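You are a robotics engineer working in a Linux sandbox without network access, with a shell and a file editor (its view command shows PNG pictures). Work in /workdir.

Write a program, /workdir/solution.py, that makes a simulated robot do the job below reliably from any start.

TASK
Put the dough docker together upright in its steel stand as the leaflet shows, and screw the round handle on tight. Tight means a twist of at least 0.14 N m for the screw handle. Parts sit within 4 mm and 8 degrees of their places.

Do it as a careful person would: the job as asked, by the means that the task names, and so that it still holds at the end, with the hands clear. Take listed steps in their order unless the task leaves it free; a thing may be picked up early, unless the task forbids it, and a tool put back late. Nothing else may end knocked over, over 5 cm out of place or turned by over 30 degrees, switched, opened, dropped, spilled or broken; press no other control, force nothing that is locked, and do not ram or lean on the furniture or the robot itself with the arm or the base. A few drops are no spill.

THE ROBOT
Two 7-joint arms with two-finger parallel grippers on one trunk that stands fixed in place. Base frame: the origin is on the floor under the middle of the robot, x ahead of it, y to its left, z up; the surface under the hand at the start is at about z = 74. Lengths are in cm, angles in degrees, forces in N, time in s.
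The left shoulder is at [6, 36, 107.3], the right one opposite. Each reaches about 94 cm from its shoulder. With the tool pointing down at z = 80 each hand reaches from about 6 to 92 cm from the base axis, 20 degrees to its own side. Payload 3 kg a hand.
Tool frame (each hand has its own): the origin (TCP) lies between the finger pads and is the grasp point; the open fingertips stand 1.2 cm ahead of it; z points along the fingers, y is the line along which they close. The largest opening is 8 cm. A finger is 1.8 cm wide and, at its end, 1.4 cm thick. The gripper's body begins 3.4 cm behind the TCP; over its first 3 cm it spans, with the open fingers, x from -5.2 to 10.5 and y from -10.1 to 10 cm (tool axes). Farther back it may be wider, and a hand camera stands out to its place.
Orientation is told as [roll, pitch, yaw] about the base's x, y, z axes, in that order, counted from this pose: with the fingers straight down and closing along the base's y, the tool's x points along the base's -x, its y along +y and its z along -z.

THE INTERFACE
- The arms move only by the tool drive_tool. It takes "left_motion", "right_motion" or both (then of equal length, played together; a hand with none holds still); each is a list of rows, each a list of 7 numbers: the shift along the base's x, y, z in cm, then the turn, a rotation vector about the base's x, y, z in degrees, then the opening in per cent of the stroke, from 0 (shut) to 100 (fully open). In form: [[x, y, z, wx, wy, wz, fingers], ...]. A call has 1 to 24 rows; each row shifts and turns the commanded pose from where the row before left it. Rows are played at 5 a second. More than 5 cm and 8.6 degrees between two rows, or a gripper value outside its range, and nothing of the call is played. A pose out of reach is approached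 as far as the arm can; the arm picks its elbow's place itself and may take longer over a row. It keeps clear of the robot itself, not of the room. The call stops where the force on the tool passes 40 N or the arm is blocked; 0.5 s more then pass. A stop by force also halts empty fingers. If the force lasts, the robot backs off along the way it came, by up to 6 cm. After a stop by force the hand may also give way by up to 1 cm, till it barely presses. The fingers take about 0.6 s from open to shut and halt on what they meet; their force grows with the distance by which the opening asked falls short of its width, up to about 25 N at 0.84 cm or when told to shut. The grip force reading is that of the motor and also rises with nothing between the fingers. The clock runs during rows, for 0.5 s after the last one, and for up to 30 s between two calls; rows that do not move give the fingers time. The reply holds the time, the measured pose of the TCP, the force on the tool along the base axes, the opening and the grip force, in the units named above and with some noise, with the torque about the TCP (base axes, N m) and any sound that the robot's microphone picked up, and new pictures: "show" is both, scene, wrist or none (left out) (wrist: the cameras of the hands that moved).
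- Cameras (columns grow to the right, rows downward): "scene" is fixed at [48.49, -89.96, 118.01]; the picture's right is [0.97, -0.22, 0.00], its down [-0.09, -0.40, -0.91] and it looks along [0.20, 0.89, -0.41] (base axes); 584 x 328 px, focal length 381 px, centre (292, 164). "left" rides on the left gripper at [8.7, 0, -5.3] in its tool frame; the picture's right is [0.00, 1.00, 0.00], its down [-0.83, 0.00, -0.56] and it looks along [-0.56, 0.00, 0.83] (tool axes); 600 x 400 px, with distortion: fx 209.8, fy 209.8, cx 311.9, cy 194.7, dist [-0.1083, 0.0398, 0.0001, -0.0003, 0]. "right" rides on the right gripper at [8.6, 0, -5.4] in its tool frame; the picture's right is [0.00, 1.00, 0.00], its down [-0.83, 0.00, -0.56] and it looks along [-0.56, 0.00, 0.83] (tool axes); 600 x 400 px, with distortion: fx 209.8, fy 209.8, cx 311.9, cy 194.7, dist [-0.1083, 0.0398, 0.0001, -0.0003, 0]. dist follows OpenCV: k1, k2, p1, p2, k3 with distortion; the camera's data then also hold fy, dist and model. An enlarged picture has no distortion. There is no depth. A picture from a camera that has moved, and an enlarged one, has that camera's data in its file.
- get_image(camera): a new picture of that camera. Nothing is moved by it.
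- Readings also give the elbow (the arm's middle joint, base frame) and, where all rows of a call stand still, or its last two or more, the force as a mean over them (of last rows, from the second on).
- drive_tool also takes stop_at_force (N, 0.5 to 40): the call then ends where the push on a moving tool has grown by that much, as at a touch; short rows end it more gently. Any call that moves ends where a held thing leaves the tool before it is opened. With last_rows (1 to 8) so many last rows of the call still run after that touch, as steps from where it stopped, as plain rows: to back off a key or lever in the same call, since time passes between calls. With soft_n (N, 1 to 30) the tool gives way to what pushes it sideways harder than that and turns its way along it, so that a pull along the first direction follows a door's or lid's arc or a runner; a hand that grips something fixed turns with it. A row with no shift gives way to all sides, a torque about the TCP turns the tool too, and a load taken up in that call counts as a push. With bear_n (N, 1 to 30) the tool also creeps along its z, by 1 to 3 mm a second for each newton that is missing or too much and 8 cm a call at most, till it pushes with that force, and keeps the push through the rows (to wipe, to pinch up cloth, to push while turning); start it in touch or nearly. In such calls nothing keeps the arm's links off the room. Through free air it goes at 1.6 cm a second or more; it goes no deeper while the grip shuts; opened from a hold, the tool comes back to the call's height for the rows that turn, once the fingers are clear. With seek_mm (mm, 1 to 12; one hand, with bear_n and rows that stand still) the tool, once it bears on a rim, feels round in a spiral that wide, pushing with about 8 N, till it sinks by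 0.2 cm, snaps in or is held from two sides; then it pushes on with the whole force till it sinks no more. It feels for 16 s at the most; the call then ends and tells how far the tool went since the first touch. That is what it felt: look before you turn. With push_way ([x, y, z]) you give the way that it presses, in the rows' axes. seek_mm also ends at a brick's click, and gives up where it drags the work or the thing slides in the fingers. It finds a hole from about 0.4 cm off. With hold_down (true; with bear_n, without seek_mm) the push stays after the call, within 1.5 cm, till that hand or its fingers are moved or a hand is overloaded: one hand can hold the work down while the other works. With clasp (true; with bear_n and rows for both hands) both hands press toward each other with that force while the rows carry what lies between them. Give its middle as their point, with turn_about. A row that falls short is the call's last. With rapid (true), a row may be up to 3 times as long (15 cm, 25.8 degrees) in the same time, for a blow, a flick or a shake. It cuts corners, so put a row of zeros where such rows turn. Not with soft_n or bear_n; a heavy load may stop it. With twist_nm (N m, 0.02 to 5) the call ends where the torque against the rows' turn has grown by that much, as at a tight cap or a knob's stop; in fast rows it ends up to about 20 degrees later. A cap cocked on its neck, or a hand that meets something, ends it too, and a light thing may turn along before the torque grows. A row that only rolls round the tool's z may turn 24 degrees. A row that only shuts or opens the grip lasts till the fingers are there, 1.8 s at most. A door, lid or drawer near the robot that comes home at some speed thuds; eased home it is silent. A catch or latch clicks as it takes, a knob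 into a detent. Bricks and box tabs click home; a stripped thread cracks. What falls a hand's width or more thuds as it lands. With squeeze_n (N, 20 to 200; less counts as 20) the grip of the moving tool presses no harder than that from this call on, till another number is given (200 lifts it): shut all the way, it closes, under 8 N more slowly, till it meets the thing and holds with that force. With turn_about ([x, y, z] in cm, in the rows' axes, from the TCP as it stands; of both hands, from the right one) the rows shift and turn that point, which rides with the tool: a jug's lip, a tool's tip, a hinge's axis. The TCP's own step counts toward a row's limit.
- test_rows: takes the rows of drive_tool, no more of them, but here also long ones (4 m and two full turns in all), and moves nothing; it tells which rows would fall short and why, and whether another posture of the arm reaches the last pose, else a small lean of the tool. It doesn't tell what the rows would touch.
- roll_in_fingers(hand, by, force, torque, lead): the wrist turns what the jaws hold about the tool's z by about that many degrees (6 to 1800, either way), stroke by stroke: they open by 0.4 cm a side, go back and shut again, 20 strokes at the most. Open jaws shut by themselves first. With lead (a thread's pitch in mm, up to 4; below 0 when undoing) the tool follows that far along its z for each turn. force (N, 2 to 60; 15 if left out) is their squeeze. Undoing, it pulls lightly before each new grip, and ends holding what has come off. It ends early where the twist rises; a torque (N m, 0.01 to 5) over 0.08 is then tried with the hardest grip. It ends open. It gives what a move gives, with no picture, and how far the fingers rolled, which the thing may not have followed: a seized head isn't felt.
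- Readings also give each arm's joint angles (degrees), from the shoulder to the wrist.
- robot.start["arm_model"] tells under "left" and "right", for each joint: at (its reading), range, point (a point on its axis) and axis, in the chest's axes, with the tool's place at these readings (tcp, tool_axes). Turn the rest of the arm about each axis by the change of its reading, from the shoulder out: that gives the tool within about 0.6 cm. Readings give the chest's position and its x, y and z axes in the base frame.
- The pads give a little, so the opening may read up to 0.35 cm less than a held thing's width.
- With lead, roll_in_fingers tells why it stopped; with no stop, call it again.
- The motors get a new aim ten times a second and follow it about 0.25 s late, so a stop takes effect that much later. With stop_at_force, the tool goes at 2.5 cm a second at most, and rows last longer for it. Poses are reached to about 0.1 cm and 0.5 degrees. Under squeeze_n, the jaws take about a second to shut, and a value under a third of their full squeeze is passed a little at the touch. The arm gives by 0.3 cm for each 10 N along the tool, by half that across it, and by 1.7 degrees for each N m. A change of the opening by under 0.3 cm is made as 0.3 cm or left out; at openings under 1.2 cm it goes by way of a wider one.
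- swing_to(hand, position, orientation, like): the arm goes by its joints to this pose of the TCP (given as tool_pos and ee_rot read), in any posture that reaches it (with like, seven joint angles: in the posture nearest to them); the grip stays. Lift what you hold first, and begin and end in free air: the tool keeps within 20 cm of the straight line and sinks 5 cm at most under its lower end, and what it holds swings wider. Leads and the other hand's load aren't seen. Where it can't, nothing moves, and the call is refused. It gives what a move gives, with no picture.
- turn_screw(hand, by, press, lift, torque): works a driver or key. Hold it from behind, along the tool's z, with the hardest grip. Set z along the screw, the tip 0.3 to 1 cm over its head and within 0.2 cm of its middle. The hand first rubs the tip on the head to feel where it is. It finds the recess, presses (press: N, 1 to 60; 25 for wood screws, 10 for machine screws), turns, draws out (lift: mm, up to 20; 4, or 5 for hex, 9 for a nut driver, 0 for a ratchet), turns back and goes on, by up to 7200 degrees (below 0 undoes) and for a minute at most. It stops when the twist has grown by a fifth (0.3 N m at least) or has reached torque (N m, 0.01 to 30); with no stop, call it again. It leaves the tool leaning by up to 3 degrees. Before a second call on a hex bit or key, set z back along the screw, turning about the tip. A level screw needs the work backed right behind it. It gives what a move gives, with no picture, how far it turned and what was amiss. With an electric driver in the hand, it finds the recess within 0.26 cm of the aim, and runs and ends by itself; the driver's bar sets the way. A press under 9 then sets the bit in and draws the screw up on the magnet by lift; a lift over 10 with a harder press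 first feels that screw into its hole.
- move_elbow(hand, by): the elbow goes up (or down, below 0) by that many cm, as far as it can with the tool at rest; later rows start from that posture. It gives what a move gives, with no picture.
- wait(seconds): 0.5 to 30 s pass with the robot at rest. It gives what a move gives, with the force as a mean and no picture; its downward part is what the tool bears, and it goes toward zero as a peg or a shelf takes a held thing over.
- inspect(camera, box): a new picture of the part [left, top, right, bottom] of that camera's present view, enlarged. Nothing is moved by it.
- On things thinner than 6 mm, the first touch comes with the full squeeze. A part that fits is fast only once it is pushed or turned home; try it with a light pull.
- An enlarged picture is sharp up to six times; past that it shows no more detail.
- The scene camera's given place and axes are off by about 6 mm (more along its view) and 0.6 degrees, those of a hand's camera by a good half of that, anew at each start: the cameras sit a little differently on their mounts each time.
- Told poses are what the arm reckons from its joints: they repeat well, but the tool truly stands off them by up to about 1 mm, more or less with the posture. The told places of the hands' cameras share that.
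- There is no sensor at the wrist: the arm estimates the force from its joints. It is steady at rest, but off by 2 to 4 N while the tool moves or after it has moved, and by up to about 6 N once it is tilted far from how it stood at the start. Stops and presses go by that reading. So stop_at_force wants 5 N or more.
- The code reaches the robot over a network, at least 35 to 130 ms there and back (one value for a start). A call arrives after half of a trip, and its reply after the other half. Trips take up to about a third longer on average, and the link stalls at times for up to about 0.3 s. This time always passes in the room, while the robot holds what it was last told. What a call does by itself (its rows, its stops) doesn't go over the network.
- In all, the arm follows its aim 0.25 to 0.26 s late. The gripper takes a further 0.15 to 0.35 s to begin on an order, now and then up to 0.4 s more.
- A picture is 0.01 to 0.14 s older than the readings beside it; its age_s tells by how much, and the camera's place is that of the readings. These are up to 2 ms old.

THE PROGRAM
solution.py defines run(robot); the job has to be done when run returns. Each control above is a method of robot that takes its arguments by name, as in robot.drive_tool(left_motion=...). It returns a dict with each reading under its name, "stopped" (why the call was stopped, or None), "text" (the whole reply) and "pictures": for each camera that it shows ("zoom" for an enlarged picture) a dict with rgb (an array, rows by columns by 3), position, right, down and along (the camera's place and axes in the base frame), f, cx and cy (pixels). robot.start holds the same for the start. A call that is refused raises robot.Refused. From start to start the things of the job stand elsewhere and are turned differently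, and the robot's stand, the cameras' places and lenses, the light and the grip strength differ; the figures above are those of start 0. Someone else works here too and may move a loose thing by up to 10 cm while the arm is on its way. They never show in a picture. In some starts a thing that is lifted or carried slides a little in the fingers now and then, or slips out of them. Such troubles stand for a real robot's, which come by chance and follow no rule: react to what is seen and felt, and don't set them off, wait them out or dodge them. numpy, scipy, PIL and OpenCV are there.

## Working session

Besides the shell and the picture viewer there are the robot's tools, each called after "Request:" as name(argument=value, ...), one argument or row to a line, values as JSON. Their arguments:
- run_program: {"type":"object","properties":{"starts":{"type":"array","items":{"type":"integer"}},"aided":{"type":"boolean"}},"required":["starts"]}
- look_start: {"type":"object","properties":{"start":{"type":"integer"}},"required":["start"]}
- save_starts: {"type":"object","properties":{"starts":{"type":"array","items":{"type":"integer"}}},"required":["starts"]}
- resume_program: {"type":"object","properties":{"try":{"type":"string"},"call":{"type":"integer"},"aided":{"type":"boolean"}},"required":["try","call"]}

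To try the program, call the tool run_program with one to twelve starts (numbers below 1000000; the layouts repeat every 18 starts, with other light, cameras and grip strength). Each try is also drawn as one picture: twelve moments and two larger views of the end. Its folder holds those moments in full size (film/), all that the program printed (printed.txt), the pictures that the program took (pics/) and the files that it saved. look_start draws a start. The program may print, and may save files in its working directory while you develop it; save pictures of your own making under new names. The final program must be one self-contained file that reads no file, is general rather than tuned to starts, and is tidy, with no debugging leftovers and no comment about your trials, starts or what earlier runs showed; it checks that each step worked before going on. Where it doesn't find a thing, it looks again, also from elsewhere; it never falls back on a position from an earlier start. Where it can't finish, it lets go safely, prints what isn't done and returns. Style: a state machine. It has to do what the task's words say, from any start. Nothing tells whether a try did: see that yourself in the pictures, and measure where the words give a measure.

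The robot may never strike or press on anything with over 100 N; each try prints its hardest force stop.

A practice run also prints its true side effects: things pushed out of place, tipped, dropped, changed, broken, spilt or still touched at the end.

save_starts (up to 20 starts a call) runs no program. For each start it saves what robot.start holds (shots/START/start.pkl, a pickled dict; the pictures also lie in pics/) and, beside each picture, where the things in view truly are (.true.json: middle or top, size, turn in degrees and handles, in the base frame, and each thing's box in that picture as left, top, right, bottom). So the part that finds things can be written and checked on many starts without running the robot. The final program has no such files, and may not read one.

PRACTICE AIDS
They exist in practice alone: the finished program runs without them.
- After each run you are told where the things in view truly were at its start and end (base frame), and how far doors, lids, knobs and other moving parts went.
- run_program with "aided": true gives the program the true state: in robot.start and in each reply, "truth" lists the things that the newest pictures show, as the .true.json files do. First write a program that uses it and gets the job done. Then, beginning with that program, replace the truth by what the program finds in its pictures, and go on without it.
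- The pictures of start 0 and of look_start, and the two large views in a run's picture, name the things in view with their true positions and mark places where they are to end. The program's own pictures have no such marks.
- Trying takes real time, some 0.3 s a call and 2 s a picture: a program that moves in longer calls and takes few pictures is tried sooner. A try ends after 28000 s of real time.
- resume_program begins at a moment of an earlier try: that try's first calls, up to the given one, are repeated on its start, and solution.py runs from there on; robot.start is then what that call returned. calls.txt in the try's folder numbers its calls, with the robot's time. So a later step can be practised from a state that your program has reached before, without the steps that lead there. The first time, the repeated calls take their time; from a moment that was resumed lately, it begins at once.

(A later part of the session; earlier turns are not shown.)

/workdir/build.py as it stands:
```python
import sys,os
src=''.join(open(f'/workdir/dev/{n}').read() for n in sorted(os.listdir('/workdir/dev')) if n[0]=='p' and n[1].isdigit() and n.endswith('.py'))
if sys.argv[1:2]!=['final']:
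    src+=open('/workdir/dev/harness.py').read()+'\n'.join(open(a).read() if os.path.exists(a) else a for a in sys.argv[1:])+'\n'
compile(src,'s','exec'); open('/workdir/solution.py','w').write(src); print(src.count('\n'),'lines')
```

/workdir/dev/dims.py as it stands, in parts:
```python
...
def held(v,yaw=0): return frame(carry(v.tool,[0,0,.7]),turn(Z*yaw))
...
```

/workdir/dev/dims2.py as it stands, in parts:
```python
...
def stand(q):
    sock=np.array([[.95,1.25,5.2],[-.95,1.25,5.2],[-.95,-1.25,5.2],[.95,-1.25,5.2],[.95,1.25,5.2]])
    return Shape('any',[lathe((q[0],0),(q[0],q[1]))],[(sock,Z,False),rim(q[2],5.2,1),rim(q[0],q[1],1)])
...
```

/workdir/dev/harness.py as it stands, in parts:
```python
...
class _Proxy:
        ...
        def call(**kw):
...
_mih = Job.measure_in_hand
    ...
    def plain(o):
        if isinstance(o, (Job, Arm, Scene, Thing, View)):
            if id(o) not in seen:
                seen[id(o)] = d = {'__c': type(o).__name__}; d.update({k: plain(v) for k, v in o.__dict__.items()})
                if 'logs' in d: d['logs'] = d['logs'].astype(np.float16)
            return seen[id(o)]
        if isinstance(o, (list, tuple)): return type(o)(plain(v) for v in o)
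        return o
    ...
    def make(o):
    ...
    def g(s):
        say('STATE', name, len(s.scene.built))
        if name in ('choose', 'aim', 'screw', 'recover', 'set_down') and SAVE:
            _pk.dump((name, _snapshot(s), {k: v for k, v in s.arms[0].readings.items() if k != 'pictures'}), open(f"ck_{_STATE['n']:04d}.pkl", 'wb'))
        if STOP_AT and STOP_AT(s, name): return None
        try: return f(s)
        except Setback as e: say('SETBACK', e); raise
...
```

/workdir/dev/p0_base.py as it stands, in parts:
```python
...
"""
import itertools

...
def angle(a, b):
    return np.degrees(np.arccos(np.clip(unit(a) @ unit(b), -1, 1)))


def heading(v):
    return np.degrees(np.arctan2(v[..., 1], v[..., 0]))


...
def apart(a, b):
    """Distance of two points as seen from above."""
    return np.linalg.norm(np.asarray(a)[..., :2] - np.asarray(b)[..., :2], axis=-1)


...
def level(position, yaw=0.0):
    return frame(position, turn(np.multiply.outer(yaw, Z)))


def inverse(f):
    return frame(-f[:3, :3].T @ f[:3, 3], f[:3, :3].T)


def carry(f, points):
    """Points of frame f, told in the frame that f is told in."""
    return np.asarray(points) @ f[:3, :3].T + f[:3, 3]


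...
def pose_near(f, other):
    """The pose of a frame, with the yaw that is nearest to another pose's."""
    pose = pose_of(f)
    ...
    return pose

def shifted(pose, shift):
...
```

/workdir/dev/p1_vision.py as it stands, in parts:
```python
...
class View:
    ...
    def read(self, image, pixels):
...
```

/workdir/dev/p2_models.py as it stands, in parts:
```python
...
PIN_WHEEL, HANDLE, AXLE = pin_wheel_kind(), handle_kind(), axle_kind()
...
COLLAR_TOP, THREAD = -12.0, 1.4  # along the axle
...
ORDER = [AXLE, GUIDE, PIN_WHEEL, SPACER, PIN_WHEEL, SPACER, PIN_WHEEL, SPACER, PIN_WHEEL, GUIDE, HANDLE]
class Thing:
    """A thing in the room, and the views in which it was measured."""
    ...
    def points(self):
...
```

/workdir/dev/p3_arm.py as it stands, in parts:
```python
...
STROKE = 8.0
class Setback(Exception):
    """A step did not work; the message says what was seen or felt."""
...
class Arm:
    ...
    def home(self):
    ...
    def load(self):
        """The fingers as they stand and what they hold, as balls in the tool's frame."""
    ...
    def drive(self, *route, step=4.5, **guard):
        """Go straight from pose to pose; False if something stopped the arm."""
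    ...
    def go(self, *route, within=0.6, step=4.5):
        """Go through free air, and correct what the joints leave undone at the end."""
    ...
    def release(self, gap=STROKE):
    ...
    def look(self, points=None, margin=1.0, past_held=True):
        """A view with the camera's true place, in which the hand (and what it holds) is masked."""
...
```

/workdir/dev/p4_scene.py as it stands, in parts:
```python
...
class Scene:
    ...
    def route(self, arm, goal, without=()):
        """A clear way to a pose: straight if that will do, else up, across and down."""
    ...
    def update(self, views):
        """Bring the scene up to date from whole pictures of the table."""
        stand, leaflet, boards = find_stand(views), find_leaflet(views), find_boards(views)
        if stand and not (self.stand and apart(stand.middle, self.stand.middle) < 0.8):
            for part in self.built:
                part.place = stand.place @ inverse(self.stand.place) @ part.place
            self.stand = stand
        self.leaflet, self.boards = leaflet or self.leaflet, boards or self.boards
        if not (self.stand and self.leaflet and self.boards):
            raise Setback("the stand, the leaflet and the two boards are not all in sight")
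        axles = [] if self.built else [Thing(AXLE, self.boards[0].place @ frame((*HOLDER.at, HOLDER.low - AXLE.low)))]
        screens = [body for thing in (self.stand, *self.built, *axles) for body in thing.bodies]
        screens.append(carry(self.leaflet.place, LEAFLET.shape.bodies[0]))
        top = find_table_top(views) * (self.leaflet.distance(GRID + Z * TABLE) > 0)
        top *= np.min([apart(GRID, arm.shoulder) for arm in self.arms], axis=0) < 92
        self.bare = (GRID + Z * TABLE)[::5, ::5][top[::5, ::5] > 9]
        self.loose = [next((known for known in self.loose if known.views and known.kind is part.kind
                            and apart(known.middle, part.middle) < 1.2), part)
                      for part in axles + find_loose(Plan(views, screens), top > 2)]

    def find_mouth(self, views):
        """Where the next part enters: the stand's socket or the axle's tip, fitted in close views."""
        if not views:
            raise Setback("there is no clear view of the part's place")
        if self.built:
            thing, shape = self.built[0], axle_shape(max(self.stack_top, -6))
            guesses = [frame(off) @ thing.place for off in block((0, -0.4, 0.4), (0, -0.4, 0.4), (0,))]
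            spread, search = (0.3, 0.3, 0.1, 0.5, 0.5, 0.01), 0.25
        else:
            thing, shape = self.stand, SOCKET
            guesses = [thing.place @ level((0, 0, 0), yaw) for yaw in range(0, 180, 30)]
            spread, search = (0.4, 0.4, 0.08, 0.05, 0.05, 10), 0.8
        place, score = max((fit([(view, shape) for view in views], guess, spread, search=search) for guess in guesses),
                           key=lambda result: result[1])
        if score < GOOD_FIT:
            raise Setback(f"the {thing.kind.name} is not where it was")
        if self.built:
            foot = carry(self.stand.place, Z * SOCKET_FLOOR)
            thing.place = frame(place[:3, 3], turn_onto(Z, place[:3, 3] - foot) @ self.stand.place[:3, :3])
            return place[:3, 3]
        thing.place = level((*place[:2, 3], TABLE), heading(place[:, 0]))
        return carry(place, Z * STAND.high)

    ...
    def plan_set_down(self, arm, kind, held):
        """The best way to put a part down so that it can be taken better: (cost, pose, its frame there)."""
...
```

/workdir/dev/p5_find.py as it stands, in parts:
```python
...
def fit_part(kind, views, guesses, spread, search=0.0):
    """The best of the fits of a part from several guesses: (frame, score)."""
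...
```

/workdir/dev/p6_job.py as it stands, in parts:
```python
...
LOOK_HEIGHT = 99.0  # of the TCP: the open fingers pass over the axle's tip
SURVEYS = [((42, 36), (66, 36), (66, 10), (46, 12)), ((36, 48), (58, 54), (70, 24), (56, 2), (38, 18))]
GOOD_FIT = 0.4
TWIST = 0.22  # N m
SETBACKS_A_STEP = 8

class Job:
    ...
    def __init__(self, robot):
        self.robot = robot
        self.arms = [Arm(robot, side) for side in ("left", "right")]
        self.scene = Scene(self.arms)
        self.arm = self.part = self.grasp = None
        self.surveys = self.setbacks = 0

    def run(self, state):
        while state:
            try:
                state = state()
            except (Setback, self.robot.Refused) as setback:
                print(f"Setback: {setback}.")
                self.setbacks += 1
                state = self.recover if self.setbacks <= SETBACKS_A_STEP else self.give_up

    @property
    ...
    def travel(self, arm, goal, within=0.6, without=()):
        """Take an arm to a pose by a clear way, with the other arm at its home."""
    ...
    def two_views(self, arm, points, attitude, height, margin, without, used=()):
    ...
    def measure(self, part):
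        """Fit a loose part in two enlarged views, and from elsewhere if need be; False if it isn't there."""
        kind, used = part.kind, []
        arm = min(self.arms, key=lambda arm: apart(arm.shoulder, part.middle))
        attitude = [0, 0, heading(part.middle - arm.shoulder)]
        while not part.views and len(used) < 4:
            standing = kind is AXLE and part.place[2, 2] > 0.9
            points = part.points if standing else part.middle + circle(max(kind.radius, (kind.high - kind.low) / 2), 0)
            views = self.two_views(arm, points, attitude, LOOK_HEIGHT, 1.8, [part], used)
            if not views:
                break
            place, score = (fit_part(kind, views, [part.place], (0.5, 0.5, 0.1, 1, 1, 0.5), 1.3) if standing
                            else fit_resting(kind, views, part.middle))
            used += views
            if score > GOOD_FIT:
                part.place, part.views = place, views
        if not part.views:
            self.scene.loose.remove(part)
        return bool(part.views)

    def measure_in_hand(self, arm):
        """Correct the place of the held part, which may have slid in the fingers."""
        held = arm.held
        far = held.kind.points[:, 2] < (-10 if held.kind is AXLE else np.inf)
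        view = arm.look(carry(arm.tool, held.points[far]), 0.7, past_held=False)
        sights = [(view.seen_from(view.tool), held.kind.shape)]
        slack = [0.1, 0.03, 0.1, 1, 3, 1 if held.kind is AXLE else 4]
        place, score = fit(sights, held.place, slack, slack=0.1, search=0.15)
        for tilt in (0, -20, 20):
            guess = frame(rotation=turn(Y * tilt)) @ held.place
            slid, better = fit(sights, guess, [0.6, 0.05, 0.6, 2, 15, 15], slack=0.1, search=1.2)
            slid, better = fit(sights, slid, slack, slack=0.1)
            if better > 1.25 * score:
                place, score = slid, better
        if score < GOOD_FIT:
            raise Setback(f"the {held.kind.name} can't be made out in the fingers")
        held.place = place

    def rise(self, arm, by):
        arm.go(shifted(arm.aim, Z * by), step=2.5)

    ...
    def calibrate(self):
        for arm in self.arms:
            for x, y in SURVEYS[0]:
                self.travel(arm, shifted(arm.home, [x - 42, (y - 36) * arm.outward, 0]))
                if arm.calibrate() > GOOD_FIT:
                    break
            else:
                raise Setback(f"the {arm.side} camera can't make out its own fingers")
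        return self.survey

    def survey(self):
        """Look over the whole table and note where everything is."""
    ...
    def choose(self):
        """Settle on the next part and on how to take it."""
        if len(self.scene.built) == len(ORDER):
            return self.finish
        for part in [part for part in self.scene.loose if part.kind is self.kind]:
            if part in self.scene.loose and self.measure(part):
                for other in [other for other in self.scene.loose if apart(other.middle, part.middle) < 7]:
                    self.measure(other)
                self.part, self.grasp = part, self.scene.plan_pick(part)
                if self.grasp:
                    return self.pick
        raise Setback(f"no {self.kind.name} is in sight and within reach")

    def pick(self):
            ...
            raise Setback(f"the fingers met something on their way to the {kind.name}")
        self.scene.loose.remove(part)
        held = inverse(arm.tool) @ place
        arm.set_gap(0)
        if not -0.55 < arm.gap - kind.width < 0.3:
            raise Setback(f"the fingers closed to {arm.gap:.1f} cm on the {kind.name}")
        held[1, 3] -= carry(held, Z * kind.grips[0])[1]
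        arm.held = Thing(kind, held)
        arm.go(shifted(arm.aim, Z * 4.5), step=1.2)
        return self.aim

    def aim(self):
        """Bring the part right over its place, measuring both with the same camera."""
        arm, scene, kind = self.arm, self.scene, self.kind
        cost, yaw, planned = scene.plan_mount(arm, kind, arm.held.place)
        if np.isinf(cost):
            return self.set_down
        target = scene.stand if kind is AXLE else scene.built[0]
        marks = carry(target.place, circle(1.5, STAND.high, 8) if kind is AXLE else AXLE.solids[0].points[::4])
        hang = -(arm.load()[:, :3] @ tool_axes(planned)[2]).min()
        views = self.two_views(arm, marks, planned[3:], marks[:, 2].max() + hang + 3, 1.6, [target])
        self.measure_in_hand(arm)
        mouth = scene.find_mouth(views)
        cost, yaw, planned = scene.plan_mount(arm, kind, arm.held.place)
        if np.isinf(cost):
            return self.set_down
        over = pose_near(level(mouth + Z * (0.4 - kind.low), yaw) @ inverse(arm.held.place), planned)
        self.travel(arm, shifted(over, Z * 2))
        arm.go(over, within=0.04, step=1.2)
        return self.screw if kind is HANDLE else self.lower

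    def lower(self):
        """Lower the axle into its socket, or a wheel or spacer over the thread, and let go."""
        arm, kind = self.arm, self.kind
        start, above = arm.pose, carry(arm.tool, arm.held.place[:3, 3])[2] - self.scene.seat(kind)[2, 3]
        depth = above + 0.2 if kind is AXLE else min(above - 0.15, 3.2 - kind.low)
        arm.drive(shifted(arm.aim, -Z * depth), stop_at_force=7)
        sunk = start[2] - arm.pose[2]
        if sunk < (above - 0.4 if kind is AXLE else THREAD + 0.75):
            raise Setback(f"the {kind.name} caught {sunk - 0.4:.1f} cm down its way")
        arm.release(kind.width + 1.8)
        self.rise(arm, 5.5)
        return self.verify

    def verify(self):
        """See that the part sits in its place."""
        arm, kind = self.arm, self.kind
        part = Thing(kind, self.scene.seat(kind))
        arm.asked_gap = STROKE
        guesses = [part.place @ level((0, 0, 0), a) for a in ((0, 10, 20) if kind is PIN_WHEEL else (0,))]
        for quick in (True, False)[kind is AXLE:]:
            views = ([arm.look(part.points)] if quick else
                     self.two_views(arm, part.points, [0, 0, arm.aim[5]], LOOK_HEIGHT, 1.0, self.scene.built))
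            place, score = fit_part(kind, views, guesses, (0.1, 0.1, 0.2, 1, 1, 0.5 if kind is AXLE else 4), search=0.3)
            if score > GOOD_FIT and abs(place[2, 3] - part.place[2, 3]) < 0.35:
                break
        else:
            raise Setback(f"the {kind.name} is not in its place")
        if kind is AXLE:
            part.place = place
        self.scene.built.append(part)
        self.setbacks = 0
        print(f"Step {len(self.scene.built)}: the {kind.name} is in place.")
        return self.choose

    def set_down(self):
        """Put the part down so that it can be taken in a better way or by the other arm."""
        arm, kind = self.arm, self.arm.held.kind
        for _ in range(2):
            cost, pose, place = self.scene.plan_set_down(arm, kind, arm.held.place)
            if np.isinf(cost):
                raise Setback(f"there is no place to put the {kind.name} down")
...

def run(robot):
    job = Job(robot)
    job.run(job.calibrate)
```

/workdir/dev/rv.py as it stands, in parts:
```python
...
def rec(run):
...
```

View /workdir/runs/010_start4/film.png

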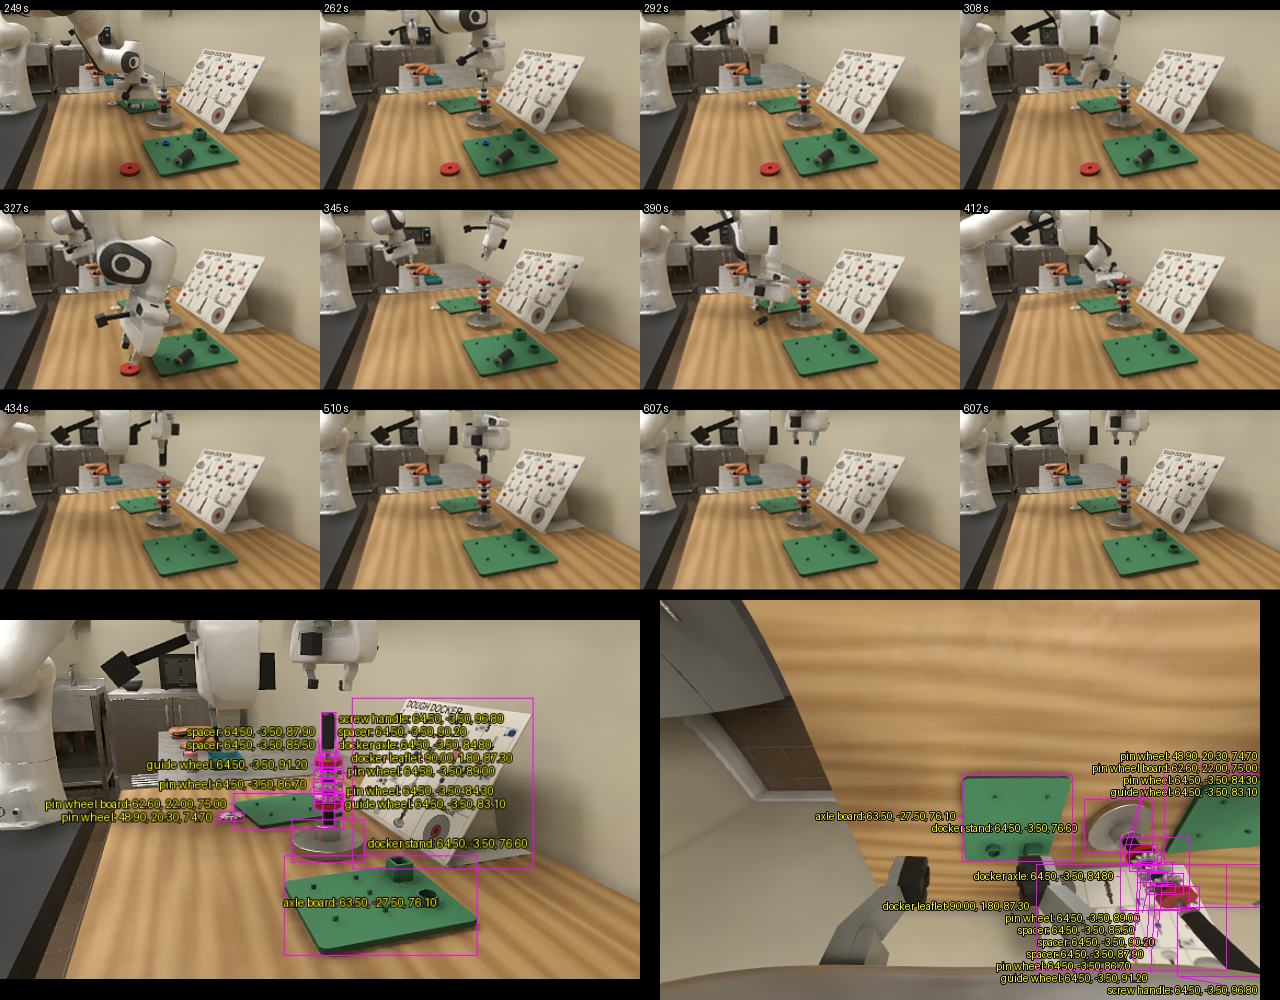

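```bash
cd /workdir && cat dev/rv.py | head -60; python3 - <<'E'
import json,pickle,glob
seen={}
for f in glob.glob('shots/4/pics/*.true.json'):
    d=json.load(open(f))
    for t in (d if isinstance(d,list) else d.get('things',d)):
        seen[json.dumps({k:v for k,v in t.items() if k!='box'})]=1
for s in seen: print(s[:200])
R=pickle.load(open('runs/010_start4/rec.pkl','rb'))
for n,k,r in R['rec']:
    if n=='roll_in_fingers': print({a:b for a,b in r.items() if not a.startswith(('left','right','chest','text','truth','pictures'))})
print([t for t in R['rec'][-1][2]['truth'] if 'handle' in str(t.get('name'))])
E
grep -E 'pin wheel' runs/009_start4/log.txt | cut -c1-200 | tail -12
```

```text
# usage: rv.py run cols scale  item...   (item: fN = fit N (all its views), N = view index)
exec(open('/workdir/dev/tl.py').read())
KINDS={k.name:k for k in [GUIDE, SPACER, PIN_WHEEL, HANDLE, AXLE, STAND, LEAFLET, AXLE_BOARD, PIN_BOARD]}
SHAPES={**{n:k.shape for n,k in KINDS.items()},'tip':axle_shape(-6),'socket':SOCKET}
def rec(run):
    import glob
    d=run if os.path.isdir(run) else (glob.glob(f'/workdir/runs/{run}')+glob.glob(f'/workdir/runs/{run}*'))[0]
    return pickle.load(open(d+'/rec.pkl','rb'))
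def getview(R,i):
    pics=R['rec'][i][2]['pictures']; p=pics.get('zoom') or list(pics.values())[0]
    m=R['views'].get(i); v=View(p,m['tone']) if m else View(p); v.idx=i
    if m: v.camera,v.tool,v.gap,v.side=m['camera'],m['tool'],m['gap'],m['side']; v.hidden=np.unpackbits(m['hidden'])[:v.hidden.size].reshape(v.hidden.shape)
    return v
def label(im,t):
    cv2.putText(im,t,(4,20),cv2.FONT_HERSHEY_SIMPLEX,.7,(0,0,0),4); cv2.putText(im,t,(4,20),cv2.FONT_HERSHEY_SIMPLEX,.7,(255,255,0),1); return im
if __name__=='__main__' and len(sys.argv)>4:
    R=rec(sys.argv[1]); ims=[]
    for it in sys.argv[4:]:
        if it[0] in 'fl':
            f=R['fits'][int(it[1:])]
            for i in (f[1] if it[0]=='f' else f[1][-1:]): ims.append(label(draw(getview(R,i),[(SHAPES[f[0]],f[2])]),f'{it} v{i} {f[3]:.2f}'))
        else: ims.append(label(draw(getview(R,int(it)),[]),it))
    sheet(ims,int(sys.argv[2]),float(sys.argv[3]))
{"name": "docker axle", "centre": [70.5, -22.0, 85.0], "size": [2.6, 2.6, 19.6], "yaw": -90.0, "tilt": 0, "foot_top_z": [75.2, 94.8]}
{"name": "guide wheel", "centre": [66.5, -37.2, 75.7], "size": [5.2, 5.2, 1.0], "yaw": -178.0, "tilt": 0, "foot_top_z": [75.2, 76.2]}
{"name": "pin wheel", "centre": [57.5, 16.1, 75.9], "size": [5.5, 5.5, 1.4], "yaw": -81.0, "tilt": 0, "foot_top_z": [75.2, 76.6]}
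{"name": "spacer", "centre": [65.4, -21.0, 75.7], "size": [2.2, 2.2, 1.0], "yaw": 59.0, "tilt": 0, "foot_top_z": [75.2, 76.2]}
{"name": "pin wheel", "centre": [48.3, 27.0, 74.7], "size": [5.5, 5.5, 1.4], "yaw": 89.0, "tilt": 0, "foot_top_z": [74.0, 75.4]}
{"name": "spacer", "centre": [58.5, -22.8, 75.7], "size": [2.2, 2.2, 1.0], "yaw": 105.0, "tilt": 0, "foot_top_z": [75.2, 76.2]}
{"name": "pin wheel", "centre": [74.0, 16.4, 75.9], "size": [5.5, 5.5, 1.4], "yaw": 159.0, "tilt": 0, "foot_top_z": [75.2, 76.6]}
{"name": "spacer", "centre": [74.0, -35.5, 75.7], "size": [2.2, 2.2, 1.0], "yaw": -21.0, "tilt": 0, "foot_top_z": [75.2, 76.2]}
{"name": "pin wheel", "centre": [63.1, 30.4, 75.9], "size": [5.5, 5.5, 1.4], "yaw": -37.0, "tilt": 0, "foot_top_z": [75.2, 76.6]}
{"name": "guide wheel", "centre": [45.5, -31.7, 74.5], "size": [5.2, 5.2, 1.0], "yaw": 164.0, "tilt": 0, "foot_top_z": [74.0, 75.0]}
{"name": "screw handle", "centre": [59.8, -33.3, 76.4], "size": [2.5, 2.5, 7.0], "yaw": 36.0, "tilt": 90, "foot_top_z": [75.1, 77.7]}
{"name": "pin wheel board", "centre": [62.6, 22.0, 75.0], "size": [20.0, 21.0, 2.0], "yaw": -81.0, "tilt": 0, "foot_top_z": [74.0, 76.0]}
{"name": "docker stand", "centre": [64.5, -3.5, 76.6], "size": [14.0, 14.0, 5.2], "yaw": -90.0, "tilt": 0, "foot_top_z": [74.0, 79.2]}
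{"name": "axle board", "centre": [63.5, -27.5, 76.1], "size": [20.0, 23.0, 4.2], "yaw": -90.0, "tilt": 0, "foot_top_z": [74.0, 78.2]}
{"name": "docker leaflet", "centre": [90.0, 1.8, 87.3], "size": [42.0, 19.3, 26.5], "yaw": -88.0, "tilt": 0, "foot_top_z": [74.0, 100.5]}
{'stopped': None, 'time': 509.8, 'fingers rolled': 900.0, 'strokes': 6}
{'stopped': None, 'time': 576.0, 'fingers rolled': 900.0, 'strokes': 7}
{'stopped': 'the twist at the wrist rose to the torque asked for', 'time': 604.3, 'fingers rolled': 228.0, 'strokes': 4}
[{'name': 'screw handle', 'centre': [64.5, -3.5, 96.8], 'size': [2.5, 2.5, 7.0], 'yaw': 103.0, 'tilt': 0, 'foot_top_z': [93.3, 100.3]}]
[216 t254]   inhand#0 pin wheel [4] [-0.05  0.03  0.78] moved [-0.05  0.03  0.14] [0.11 0.16 0.25] scores [0.6  0.6  0.17 0.2 ] gap 5.26
[225 t265]   fit#2 pin wheel [13] [64.41 -3.56 89.11] axis [-0.01 -0.    1.  ] tilt 0.6 yaw -0.1 score 0.62 (0.1s)
[251 t295]   fit#8 pin wheel [37, 39] [48.18 26.96 74.78] axis [-0. -0.  1.] tilt 0.3 yaw -0.7 score 0.82 (0.5s)
[251 t295]   plan pin wheel left [ 48.18  26.96  75.56   0.15  19.77 -15.61] held [-0.29  0.    0.8 ] tau 20 gap 7.2 sunk -0.08 (0.2s)
[253 t299]   fit#9 pin wheel [37, 39, 41] [48.23 27.   74.72] axis [-0. -0.  1.] tilt 0.3 yaw -0.6 score 0.83 (0.1s)
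[262 t310]   inhand#10 pin wheel [50] [-0.4  -0.05  0.79] moved [-0.11 -0.05  0.05] [ 0.66  0.8  -0.18] scores [0.83 0.82 0.82 0.27] gap 5.22
[269 t318]   fit#12 pin wheel [57] [64.45 -3.49 91.46] axis [0. 0. 1.] tilt 0.2 yaw 0.0 score 0.70 (0.1s)
[349 t426]   fixtures stand [64.66 -3.42] -0.0 0.74; leaflet [80.12  1.52] 1.5 0.91; axle board [ 63.59 -27.52] -0.0 0.80; pin wheel board [62.73 21.8 ] 9.4 0.74; axle [64.52 -3.57] -0.0 0.00; guide w
[349 t426]   loose pin wheel [95.2 21.2]; pin wheel [ 94.4 -18.8]; handle [75.81 42.34]
```

```bash
cd /workdir && python3 - <<'E'
import re
p='dev/p6_job.py'; s=open(p).read()
def rep(a,b,cnt=1):
    global s
    assert s.count(a)>=1,a
    s=s.replace(a,b,cnt)
rep('''TWIST = 0.22  # N m
''','''TWIST = 0.25  # N m, with a margin over the 0.14 that is asked
PITCH = 1.25  # mm, of the axle's thread
''')
rep('''        self.arm = self.part = self.grasp = None
        self.surveys = self.setbacks = 0
''','''        self.arm = self.part = self.grasp = None
        self.retry = self.calibrate  # the state that follows a setback
        self.surveys = self.setbacks = 0
''')
rep('''                state = self.recover if self.setbacks <= SETBACKS_A_STEP else self.give_up
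''','''                state = self.recover if self.setbacks <= SETBACKS_A_STEP else self.give_up
''')
rep('''        slack = [0.1, 0.03, 0.1, 1, 3, 1 if held.kind is AXLE else 4]
''','''        slack = [0.1, 0.03, 0.1, 1, 0.5 if held.kind is HANDLE else 3, 1 if held.kind is AXLE else 4]
''')
rep('''        return self.survey

    def survey(self):''','''        self.retry = self.survey
        return self.survey

    def survey(self):''')
rep('''        if len(self.scene.built) == len(ORDER):
            return self.finish
''','''        self.retry = self.survey
        if len(self.scene.built) == len(ORDER):
            return self.finish
        if self.arm and self.arm.held:
            return self.aim if self.setbacks % 3 else self.set_down
''')
rep('''        arm.go(shifted(arm.aim, Z * 4.5), step=1.2)
        return self.aim
''','''        arm.go(shifted(arm.aim, Z * 4.5), step=1.2)
        return self.aim
''')
i=s.index('    def lower(self):'); j=s.index('def run(robot)')
s=s[:i]+'''    def lower(self):
        """Lower the axle into its socket, or a wheel or spacer over the thread, and let go."""
        arm, kind = self.arm, self.kind
        start, above = arm.pose, carry(arm.tool, arm.held.place[:3, 3])[2] - self.scene.seat(kind)[2, 3]
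        depth = above + 0.2 if kind is AXLE else min(above - 0.15, 3.2 - kind.low)
        self.feed(arm, depth, above - 0.4 if kind is AXLE else THREAD + 0.75)
        self.retry = self.verify
        arm.release(kind.width + 1.8)
        self.rise(arm, 5.5)
        return self.verify

    def screw(self):
        """Set the handle on the thread and start it under a light push."""
        arm = self.arm
        self.feed(arm, HOVER + 1.2, HOVER + 0.3)
        self.retry, arm.held = self.tighten, None
        arm.call("drive_tool", **{f"{arm.side}_motion": [[0, 0, 0, 0, 0, -15, 0]] * 6}, bear_n=5)
        arm.aim = arm.pose
        arm.release(HANDLE.width + 1.6)
        return self.tighten

    def tighten(self):
        """Roll the handle down its thread until the twist is reached twice running."""
        arm, seat, felt = self.arm, self.scene.seat(HANDLE), 0
        arm.asked_gap = HANDLE.width + 1.6
        for _ in range(7):
            grip = np.r_[carry(seat, Z * 2.6), 0, 0, arm.aim[5]]
            arm.go(*([grip] if apart(arm.aim, grip) < 1 else self.scene.route(arm, shifted(grip, Z * 5)) + [grip]),
                   within=0.08, step=1.2)
            reply = arm.call("roll_in_fingers", hand=arm.side, by=900, force=20, torque=TWIST, lead=PITCH)
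            arm.aim = arm.pose
            tight = "torque asked for" in (reply["stopped"] or "")
            if tight and felt and reply["fingers rolled"] < 120:
                self.rise(arm, 6)
                return self.verify
            felt = tight
        raise Setback("the handle does not get tight")

    def verify(self):
        """See that the part sits in its place."""
        arm, kind = self.arm, self.kind
        part = Thing(kind, self.scene.seat(kind))
        arm.asked_gap = STROKE
        guesses = [part.place @ level((0, 0, 0), a) for a in ((0, 10, 20) if kind is PIN_WHEEL else (0,))]
        spread, used = (0.1, 0.1, 0.2, 1, 1, 0.5 if kind is AXLE else 4), []
        for quick in (True, False, False)[kind in (AXLE, HANDLE):]:
            views = [arm.look(part.points)] if quick else self.views_of(arm, part, used)
            used += views
            place, score = fit_part(kind, views, guesses, spread, search=0.3) if views else (None, 0)
            if score > GOOD_FIT and abs(place[2, 3] - part.place[2, 3]) < 0.35:
                break
        else:
            self.retry = self.tighten if kind is HANDLE else self.survey
            raise Setback(f"the {kind.name} is not in its place")
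        if kind is AXLE:
            part.place = place
        self.scene.built.append(part)
        self.setbacks = 0
        print(f"Step {len(self.scene.built)}: the {kind.name} is in place.")
        return self.choose

    def set_down(self):
        """Put the part down so that it can be taken in a better way or by the other arm."""
        self.put_down(self.arm)
        return self.choose

    def recover(self):
        """Back out, and go on from what is now the case."""
        for arm in self.arms:
            if arm.held is None and arm.gap < 6:
                arm.release(arm.gap + 1.5)
            if arm.aim[2] < arm.home[2] - 1:
                self.rise(arm, 5)
            if arm.held is None:
                arm.asked_gap = STROKE
        return self.retry

    def give_up(self):
        """Let go safely and tell what is left."""
        for arm in self.arms:
            for step in (self.recover, lambda: arm.held and self.put_down(arm)):
                with contextlib.suppress(Setback, self.robot.Refused):
                    step()
        return self.finish

    def finish(self):
        """Take the hands away and tell how far the job got."""
        for arm in self.arms:
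            with contextlib.suppress(Setback, self.robot.Refused):
                arm.go(*self.scene.route(arm, arm.home))
        left = [kind.name for kind in ORDER[len(self.scene.built):]]
        print(f"Not done: {', '.join(left)}." if left else "Done: the docker is together and its handle is tight.")


'''+s[j:]
rep('''        start, above = arm.pose, carry(arm.tool, arm.held.place[:3, 3])[2] - self.scene.seat(kind)[2, 3]
''','''        above = carry(arm.tool, arm.held.place[:3, 3])[2] - self.scene.seat(kind)[2, 3]
''')
rep('''    def rise(self, arm, by):
''','''    def views_of(self, arm, part, used):
        """Two views of a part that is on the stand."""
        height = max(LOOK_HEIGHT, part.points[:, 2].max() + 4)
        attitude = [0, 0, heading(part.middle - arm.shoulder)]
        self.scene.built.append(part)
        try:
            return self.two_views(arm, part.points, attitude, height, 1.0, self.scene.built, used)
        finally:
            self.scene.built.pop()

    def feed(self, arm, depth, least):
        """Lower the held part by depth or until it is stopped; where that is too soon, feel for the way in."""
        start = arm.pose[2]
        for _ in range(3):
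            arm.drive(shifted(arm.aim, Z * (start - depth - arm.aim[2])), stop_at_force=7)
            if start - arm.pose[2] > least:
                return
            arm.call("drive_tool", **{f"{arm.side}_motion": [[0] * 7] * 3}, bear_n=5, seek_mm=3, push_way=[0, 0, -1])
            arm.aim = arm.pose
        raise Setback(f"the {self.kind.name} caught {start - arm.pose[2] - HOVER:.1f} cm down its way")

    def put_down(self, arm):
        """Put the held part on a free place of the table."""
        kind = arm.held.kind
        for _ in range(2):
            cost, pose, place = self.scene.plan_set_down(arm, kind, arm.held.place)
            if np.isinf(cost):
                raise Setback(f"there is no place to put the {kind.name} down")
            self.travel(arm, shifted(pose, Z * 2.5))
            before = arm.held.place
            self.measure_in_hand(arm)
            if angle(before[:3, 2], arm.held.place[:3, 2]) < 8:
                break
        pose = pose_near(place @ inverse(arm.held.place), pose)
        arm.go(shifted(pose, Z * 1.2), within=0.1, step=1.5)
        arm.drive(shifted(pose, -Z * 0.1), stop_at_force=6)
        arm.release(min(kind.width + 2, STROKE))
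        self.scene.loose.insert(0, Thing(kind, place))
        self.rise(arm, 6)

    def rise(self, arm, by):
''')
rep('''        if score < GOOD_FIT:
            raise Setback(f"the {held.kind.name} can't be made out in the fingers")
        held.place = place
''','''        if score > GOOD_FIT:
            held.place = place
        return score > GOOD_FIT
''')
rep('''        """Correct the place of the held part, which may have slid in the fingers."""''','''        """Correct the place of the held part, which may have slid in the fingers; False if it can't be made out."""''')
rep('''        self.measure_in_hand(arm)
        mouth = scene''','''        if not self.measure_in_hand(arm):
            raise Setback(f"the {kind.name} can't be made out in the fingers")
        mouth = scene''')
rep("Z * (0.4 - kind.low), yaw","Z * (HOVER - kind.low), yaw")
rep('''GOOD_FIT = 0.4
''','''GOOD_FIT = 0.4
HOVER = 0.4  # of a part over its place, before it is lowered
''')
open(p,'w').write(s)
p='dev/p0_base.py'; s=open(p).read()
rep('import itertools','import contextlib\nimport itertools'); open(p,'w').write(s)
p='dev/p4_scene.py'; s=open(p).read()
rep('''axles = [] if self.built else [''','''axles = [] if self.built or any(arm.held for arm in self.arms) else [''')
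open(p,'w').write(s)
E
python3 build.py
```

```text
1598 lines
```

```bash
cd /workdir && cat > dev/ed.py <<'E'
class Ed:
    def __init__(s,p): s.p='/workdir/dev/'+p; s.s=open(s.p).read()
    def __enter__(s): return s
    def __exit__(s,t,*a):
        if t is None: open(s.p,'w').write(s.s)
    def __call__(s,a,b):
        assert s.s.count(a)==1,(s.s.count(a),a)
        s.s=s.s.replace(a,b)
    def between(s,a,b,new):
        i=s.s.index(a); j=s.s.index(b,i); s.s=s.s[:i]+new+s.s[j:]
E
python3 - <<'E'
exec(open('/workdir/dev/ed.py').read())
with Ed('p6_job.py') as e:
    e.between('    def views_of(','    def feed(','')
    e('''        self.retry = self.verify
        arm.release(kind.width + 1.8)''','''        self.retry, self.scene.newest = self.verify, Thing(kind, self.scene.seat(kind))
        arm.release(kind.width + 1.8)''')
    e('''        self.retry, arm.held = self.tighten, None
''','''        self.retry, self.scene.newest = self.tighten, Thing(HANDLE, arm.tool @ arm.held.place)
        arm.held = None
''')
    e('''        arm, kind = self.arm, self.kind
        part = Thing(kind, self.scene.seat(kind))
        arm.asked_gap = STROKE
''','''        arm, scene, kind = self.arm, self.scene, self.kind
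        part = Thing(kind, scene.seat(kind))
        arm.asked_gap = STROKE
        attitude, height = [0, 0, heading(part.middle - arm.shoulder)], max(LOOK_HEIGHT, part.points[:, 2].max() + 4)
''')
    e('''            views = [arm.look(part.points)] if quick else self.views_of(arm, part, used)
''','''            views = ([arm.look(part.points)] if quick else
                     self.two_views(arm, part.points, attitude, height, 1.0, [scene.newest, *scene.built], used))
''')
    e('''            self.retry = self.tighten if kind is HANDLE else self.survey
            raise Setback(f"the {kind.name} is not in its place")
        if kind is AXLE:
            part.place = place
        self.scene.built.append(part)
        self.setbacks = 0
        print(f"Step {len(self.scene.built)}: the {kind.name} is in place.")
''','''            self.retry = self.tighten if kind is HANDLE else self.survey
            raise Setback(f"the {kind.name} is not in its place")
        if kind is AXLE:
            part.place = place
        scene.built.append(part)
        scene.newest, self.setbacks = None, 0
        print(f"Step {len(scene.built)}: the {kind.name} is in place.")
''')
with Ed('p4_scene.py') as e:
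    e('''        self.stand = self.leaflet = None
''','''        self.stand = self.leaflet = None
        self.newest = None  # the part that has been put on the stand and is not yet checked
''')
    e('*self.boards, *self.built) if thing]','*self.boards, *self.built, self.newest) if thing]')
with Ed('harness.py') as e:
    e('    try: _mih(s, arm)\n','    try: return _mih(s, arm)\n')
E
python3 build.py
```

```text
1592 lines
```

Request:
run_program(
  starts=[12,1],
  aided=true,
)

```text
start 12: the program ran to its end; ended at 27 s after 30 calls; force stops 0; side effects: none; picture: runs/011_start12/film.png
truly, at the start (base frame, cm): docker axle middle [78.8, -6.6, 85.0], turned -85.0 degrees; guide wheel middle [84.8, -21.8, 75.5], turned -27.0 degrees; pin wheel middle [62.3, 27.0, 75.9], turned -123.0 degrees; spacer middle [85.0, -9.1, 75.0], turned -94.0 degrees; pin wheel middle [64.6, 41.9, 75.9], turned 75.0 degrees; spacer middle [78.9, 1.1, 74.5], turned 125.0 degrees; pin wheel middle [82.6, 34.4, 75.9], turned -119.0 degrees; spacer middle [73.6, -22.5, 75.7], turned 19.0 degrees; pin wheel middle [80.9, 43.6, 75.9], turned 138.0 degrees; guide wheel middle [61.2, -22.9, 75.5], turned 82.0 degrees; screw handle middle [72.4, -9.1, 76.4], turned 58.0 degrees; axle board middle [72.3, -12.7, 76.1], turned -85.0 degrees; pin wheel board middle [72.8, 35.1, 75.0], turned -91.0 degrees; docker stand middle [74.5, 11.5, 76.6], turned -90.0 degrees
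truly, at the end (base frame, cm): docker axle middle [78.8, -6.6, 85.0], turned -85.0 degrees; guide wheel middle [84.8, -21.8, 75.5], turned -27.0 degrees; pin wheel middle [62.3, 27.0, 75.9], turned -123.0 degrees; spacer middle [85.0, -9.1, 75.0], turned -94.0 degrees; pin wheel middle [64.6, 41.9, 75.9], turned 75.0 degrees; spacer middle [78.9, 1.1, 74.5], turned 125.0 degrees; pin wheel middle [82.6, 34.4, 75.9], turned -119.0 degrees; spacer middle [73.6, -22.5, 75.7], turned 19.0 degrees; pin wheel middle [80.9, 43.6, 75.9], turned 138.0 degrees; guide wheel middle [61.2, -22.9, 75.5], turned 82.0 degrees; screw handle middle [72.4, -9.1, 76.4], turned 58.0 degrees; axle board middle [72.3, -12.7, 76.1], turned -85.0 degrees; pin wheel board middle [72.8, 35.1, 75.0], turned -91.0 degrees
~~~~~~~~~~~~~~~~~~~~~~~~~~~~~~~~~~~^^^^^
  File "solution.py", line 1587, in <lambda>
    job = Job(proxy); (SCRIPT or (lambda j: j.run(j.calibrate)))(job)
                                            ~~~~~^^^^^^^^^^^^^
  File "solution.py", line 1162, in run
    state = state()
  File "solution.py", line 1572, in g
    _pk.dump((name, _snapshot(s), {k: v for k, v in s.arms[0].readings.items() if k != 'pictures'}), open(f"ck_{_STATE['n']:04d}.pkl", 'wb'))
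    ~~~~~~~~^^^^^^^^^^^^^^^^^^^^^^^^^^^^^^^^^^^^^^^^^^^^^^^^^^^^^^^^^^^^^^^^^^^^^^^^^^^^^^^^^^^^^^^^^^^^^^^^^^^^^^^^^^^^^^^^^^^^^^^^^^^^^^^^^
_pickle.PicklingError: Can't pickle <class '<run_path>.Job'>: import of module '<run_path>' failed

start 1: the program ran to its end; ended at 27 s after 30 calls; force stops 0; side effects: none; picture: runs/011_start1/film.png
truly, at the start (base frame, cm): docker axle middle [70.5, -22.0, 85.0], turned -90.0 degrees; guide wheel middle [53.4, -24.1, 75.7], turned 81.0 degrees; pin wheel middle [58.8, 10.9, 75.9], turned -139.0 degrees; spacer middle [61.2, -16.8, 75.2], turned -36.0 degrees; pin wheel middle [48.3, 26.1, 74.7], turned 23.0 degrees; spacer middle [61.7, -38.2, 75.1], turned -164.0 degrees; pin wheel middle [68.3, 10.7, 75.9], turned 136.0 degrees; spacer middle [77.9, -33.9, 74.5], turned 56.0 degrees; pin wheel middle [64.1, 23.8, 75.9], turned 146.0 degrees; guide wheel middle [55.1, -36.3, 75.7], turned 104.0 degrees; screw handle middle [64.8, -29.5, 76.4], turned -74.0 degrees; axle board middle [63.5, -27.5, 76.1], turned -90.0 degrees; docker stand middle [64.5, -3.5, 76.6], turned -90.0 degrees; pin wheel board middle [62.7, 19.8, 75.0], turned -90.0 degrees; docker leaflet middle [90.9, -8.2, 87.3], turned -91.0 degrees
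truly, at the end (base frame, cm): docker axle middle [70.5, -22.0, 85.0], turned -90.0 degrees; guide wheel middle [53.4, -24.1, 75.7], turned 81.0 degrees; pin wheel middle [58.8, 10.9, 75.9], turned -139.0 degrees; spacer middle [61.2, -16.8, 75.2], turned -36.0 degrees; pin wheel middle [48.3, 26.1, 74.7], turned 23.0 degrees; spacer middle [61.7, -38.2, 75.1], turned -164.0 degrees; pin wheel middle [68.3, 10.7, 75.9], turned 136.0 degrees; spacer middle [77.9, -33.9, 74.5], turned 56.0 degrees; pin wheel middle [64.1, 23.8, 75.9], turned 146.0 degrees; guide wheel middle [55.1, -36.3, 75.7], turned 104.0 degrees; screw handle middle [64.8, -29.5, 76.4], turned -74.0 degrees; docker stand middle [64.5, -3.5, 76.6], turned -90.0 degrees; axle board middle [63.5, -27.5, 76.1], turned -90.0 degrees; pin wheel board middle [62.7, 19.8, 75.0], turned -90.0 degrees
~~~~~~~~~~~~~~~~~~~~~~~~~~~~~~~~~~~^^^^^
  File "solution.py", line 1587, in <lambda>
    job = Job(proxy); (SCRIPT or (lambda j: j.run(j.calibrate)))(job)
                                            ~~~~~^^^^^^^^^^^^^
  File "solution.py", line 1162, in run
    state = state()
  File "solution.py", line 1572, in g
    _pk.dump((name, _snapshot(s), {k: v for k, v in s.arms[0].readings.items() if k != 'pictures'}), open(f"ck_{_STATE['n']:04d}.pkl", 'wb'))
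    ~~~~~~~~^^^^^^^^^^^^^^^^^^^^^^^^^^^^^^^^^^^^^^^^^^^^^^^^^^^^^^^^^^^^^^^^^^^^^^^^^^^^^^^^^^^^^^^^^^^^^^^^^^^^^^^^^^^^^^^^^^^^^^^^^^^^^^^^^
_pickle.PicklingError: Can't pickle <class '<run_path>.Job'>: import of module '<run_path>' failed
```

```bash
cd /workdir && python3 - <<'E'
exec(open('/workdir/dev/ed.py').read())
with Ed('harness.py') as e:
    e("""        if isinstance(o, (list, tuple)): return type(o)(plain(v) for v in o)
""","""        if isinstance(o, (list, tuple)): return type(o)(plain(v) for v in o)
        if callable(o): return o.__name__
""")
    e("""    return make(d)
""","""    j = make(d); j.retry = getattr(j, j.retry); return j
""")
    e("    setattr(Job, name, g)","    g.__name__ = name; setattr(Job, name, g)")
E
python3 build.py; ls -la --time-style=full-iso runs/011*/log.txt
```

```text
1593 lines
-rw-r--r-- 1 agent agent 1650 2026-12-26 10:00:50.649891896 +0000 runs/011_start1/log.txt
-rw-r--r-- 1 agent agent 1620 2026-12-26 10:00:47.978130565 +0000 runs/011_start12/log.txt
```

Request:
run_program(
  starts=[12,1],
  aided=true,
)

```text
start 12: the program ran to its end; ended at 394 s after 328 calls; force stops 0; side effects: none; picture: runs/012_start12/film.png
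truly, at the start (base frame, cm): docker axle middle [78.8, -6.6, 85.0], turned -85.0 degrees; guide wheel middle [84.8, -21.8, 75.5], turned -27.0 degrees; pin wheel middle [62.3, 27.0, 75.9], turned -123.0 degrees; spacer middle [85.0, -9.1, 75.0], turned -94.0 degrees; pin wheel middle [64.6, 41.9, 75.9], turned 75.0 degrees; spacer middle [78.9, 1.1, 74.5], turned 125.0 degrees; pin wheel middle [82.6, 34.4, 75.9], turned -119.0 degrees; spacer middle [73.6, -22.5, 75.7], turned 19.0 degrees; pin wheel middle [80.9, 43.6, 75.9], turned 138.0 degrees; guide wheel middle [61.2, -22.9, 75.5], turned 82.0 degrees; screw handle middle [72.4, -9.1, 76.4], turned 58.0 degrees; axle board middle [72.3, -12.7, 76.1], turned -85.0 degrees; pin wheel board middle [72.8, 35.1, 75.0], turned -91.0 degrees; docker stand middle [74.5, 11.5, 76.6], turned -90.0 degrees
truly, at the end (base frame, cm): docker axle middle [74.5, 11.5, 84.8], turned -90.0 degrees; guide wheel middle [84.8, -21.8, 75.5], turned -27.0 degrees; pin wheel middle [74.5, 11.5, 86.7], turned -120.0 degrees; spacer middle [85.0, -9.1, 75.0], turned -94.0 degrees; pin wheel middle [64.6, 41.9, 75.9], turned 75.0 degrees; spacer middle [78.9, 1.1, 74.5], turned 125.0 degrees; pin wheel middle [82.6, 34.4, 75.9], turned -119.0 degrees; spacer middle [74.5, 11.5, 85.5], turned -64.0 degrees; pin wheel middle [74.5, 11.5, 84.3], turned 119.0 degrees; guide wheel middle [74.4, 11.5, 83.1], turned -127.0 degrees; screw handle middle [72.4, -9.1, 76.4], turned 58.0 degrees; pin wheel board middle [72.8, 35.1, 75.0], turned -91.0 degrees
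Step 1: the axle is in place.
Step 2: the guide wheel is in place.
Step 3: the pin wheel is in place.
Step 4: the spacer is in place.
Step 5: the pin wheel is in place.
Setback: no spacer is in sight and within reach.
Setback: no spacer is in sight and within reach.
Setback: no spacer is in sight and within reach.
Setback: no spacer is in sight and within reach.
Setback: no spacer is in sight and within reach.
Setback: no spacer is in sight and within reach.
Setback: no spacer is in sight and within reach.
Setback: no spacer is in sight and within reach.
Setback: no spacer is in sight and within reach.
Not done: spacer, pin wheel, spacer, pin wheel, guide wheel, handle.

start 1: the program ran to its end; ended at 789 s after 467 calls; force stops 1, the hardest at 40 N; side effects: none; picture: runs/012_start1/film.png
truly, at the start (base frame, cm): docker axle middle [70.5, -22.0, 85.0], turned -90.0 degrees; guide wheel middle [53.4, -24.1, 75.7], turned 81.0 degrees; pin wheel middle [58.8, 10.9, 75.9], turned -139.0 degrees; spacer middle [61.2, -16.8, 75.2], turned -36.0 degrees; pin wheel middle [48.3, 26.1, 74.7], turned 23.0 degrees; spacer middle [61.7, -38.2, 75.1], turned -164.0 degrees; pin wheel middle [68.3, 10.7, 75.9], turned 136.0 degrees; spacer middle [77.9, -33.9, 74.5], turned 56.0 degrees; pin wheel middle [64.1, 23.8, 75.9], turned 146.0 degrees; guide wheel middle [55.1, -36.3, 75.7], turned 104.0 degrees; screw handle middle [64.8, -29.5, 76.4], turned -74.0 degrees; axle board middle [63.5, -27.5, 76.1], turned -90.0 degrees; docker stand middle [64.5, -3.5, 76.6], turned -90.0 degrees; pin wheel board middle [62.7, 19.8, 75.0], turned -90.0 degrees; docker leaflet middle [90.9, -8.2, 87.3], turned -91.0 degrees
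truly, at the end (base frame, cm): docker axle middle [64.5, -3.5, 84.8], turned -90.0 degrees; guide wheel middle [64.5, -3.5, 92.6], turned 95.0 degrees; pin wheel middle [64.4, -3.5, 89.0], turned 179.0 degrees; spacer middle [64.5, -3.5, 85.5], turned -67.0 degrees; pin wheel middle [64.5, -3.5, 91.4], turned -60.0 degrees; spacer middle [64.5, -3.5, 87.9], turned 22.0 degrees; pin wheel middle [64.5, -3.5, 86.7], turned 120.0 degrees; spacer middle [64.5, -3.5, 90.2], turned 86.0 degrees; pin wheel middle [64.5, -3.5, 84.3], turned 120.0 degrees; guide wheel middle [64.5, -3.5, 83.1], turned 118.0 degrees; screw handle middle [64.5, -3.5, 96.8], turned 38.0 degrees; axle board middle [63.5, -27.5, 76.1], turned -90.0 degrees; pin wheel board middle [62.7, 19.8, 75.0], turned -90.0 degrees
Step 1: the axle is in place.
Step 2: the guide wheel is in place.
Setback: the fingers closed to 6.5 cm on the pin wheel.
Step 3: the pin wheel is in place.
Step 4: the spacer is in place.
Step 5: the pin wheel is in place.
Step 6: the spacer is in place.
Step 7: the pin wheel is in place.
Step 8: the spacer is in place.
Step 9: the pin wheel is in place.
Step 10: the guide wheel is in place.
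Setback: no handle is in sight and within reach.
Step 11: the handle is in place.
Done: the docker is together and its handle is tight.
```

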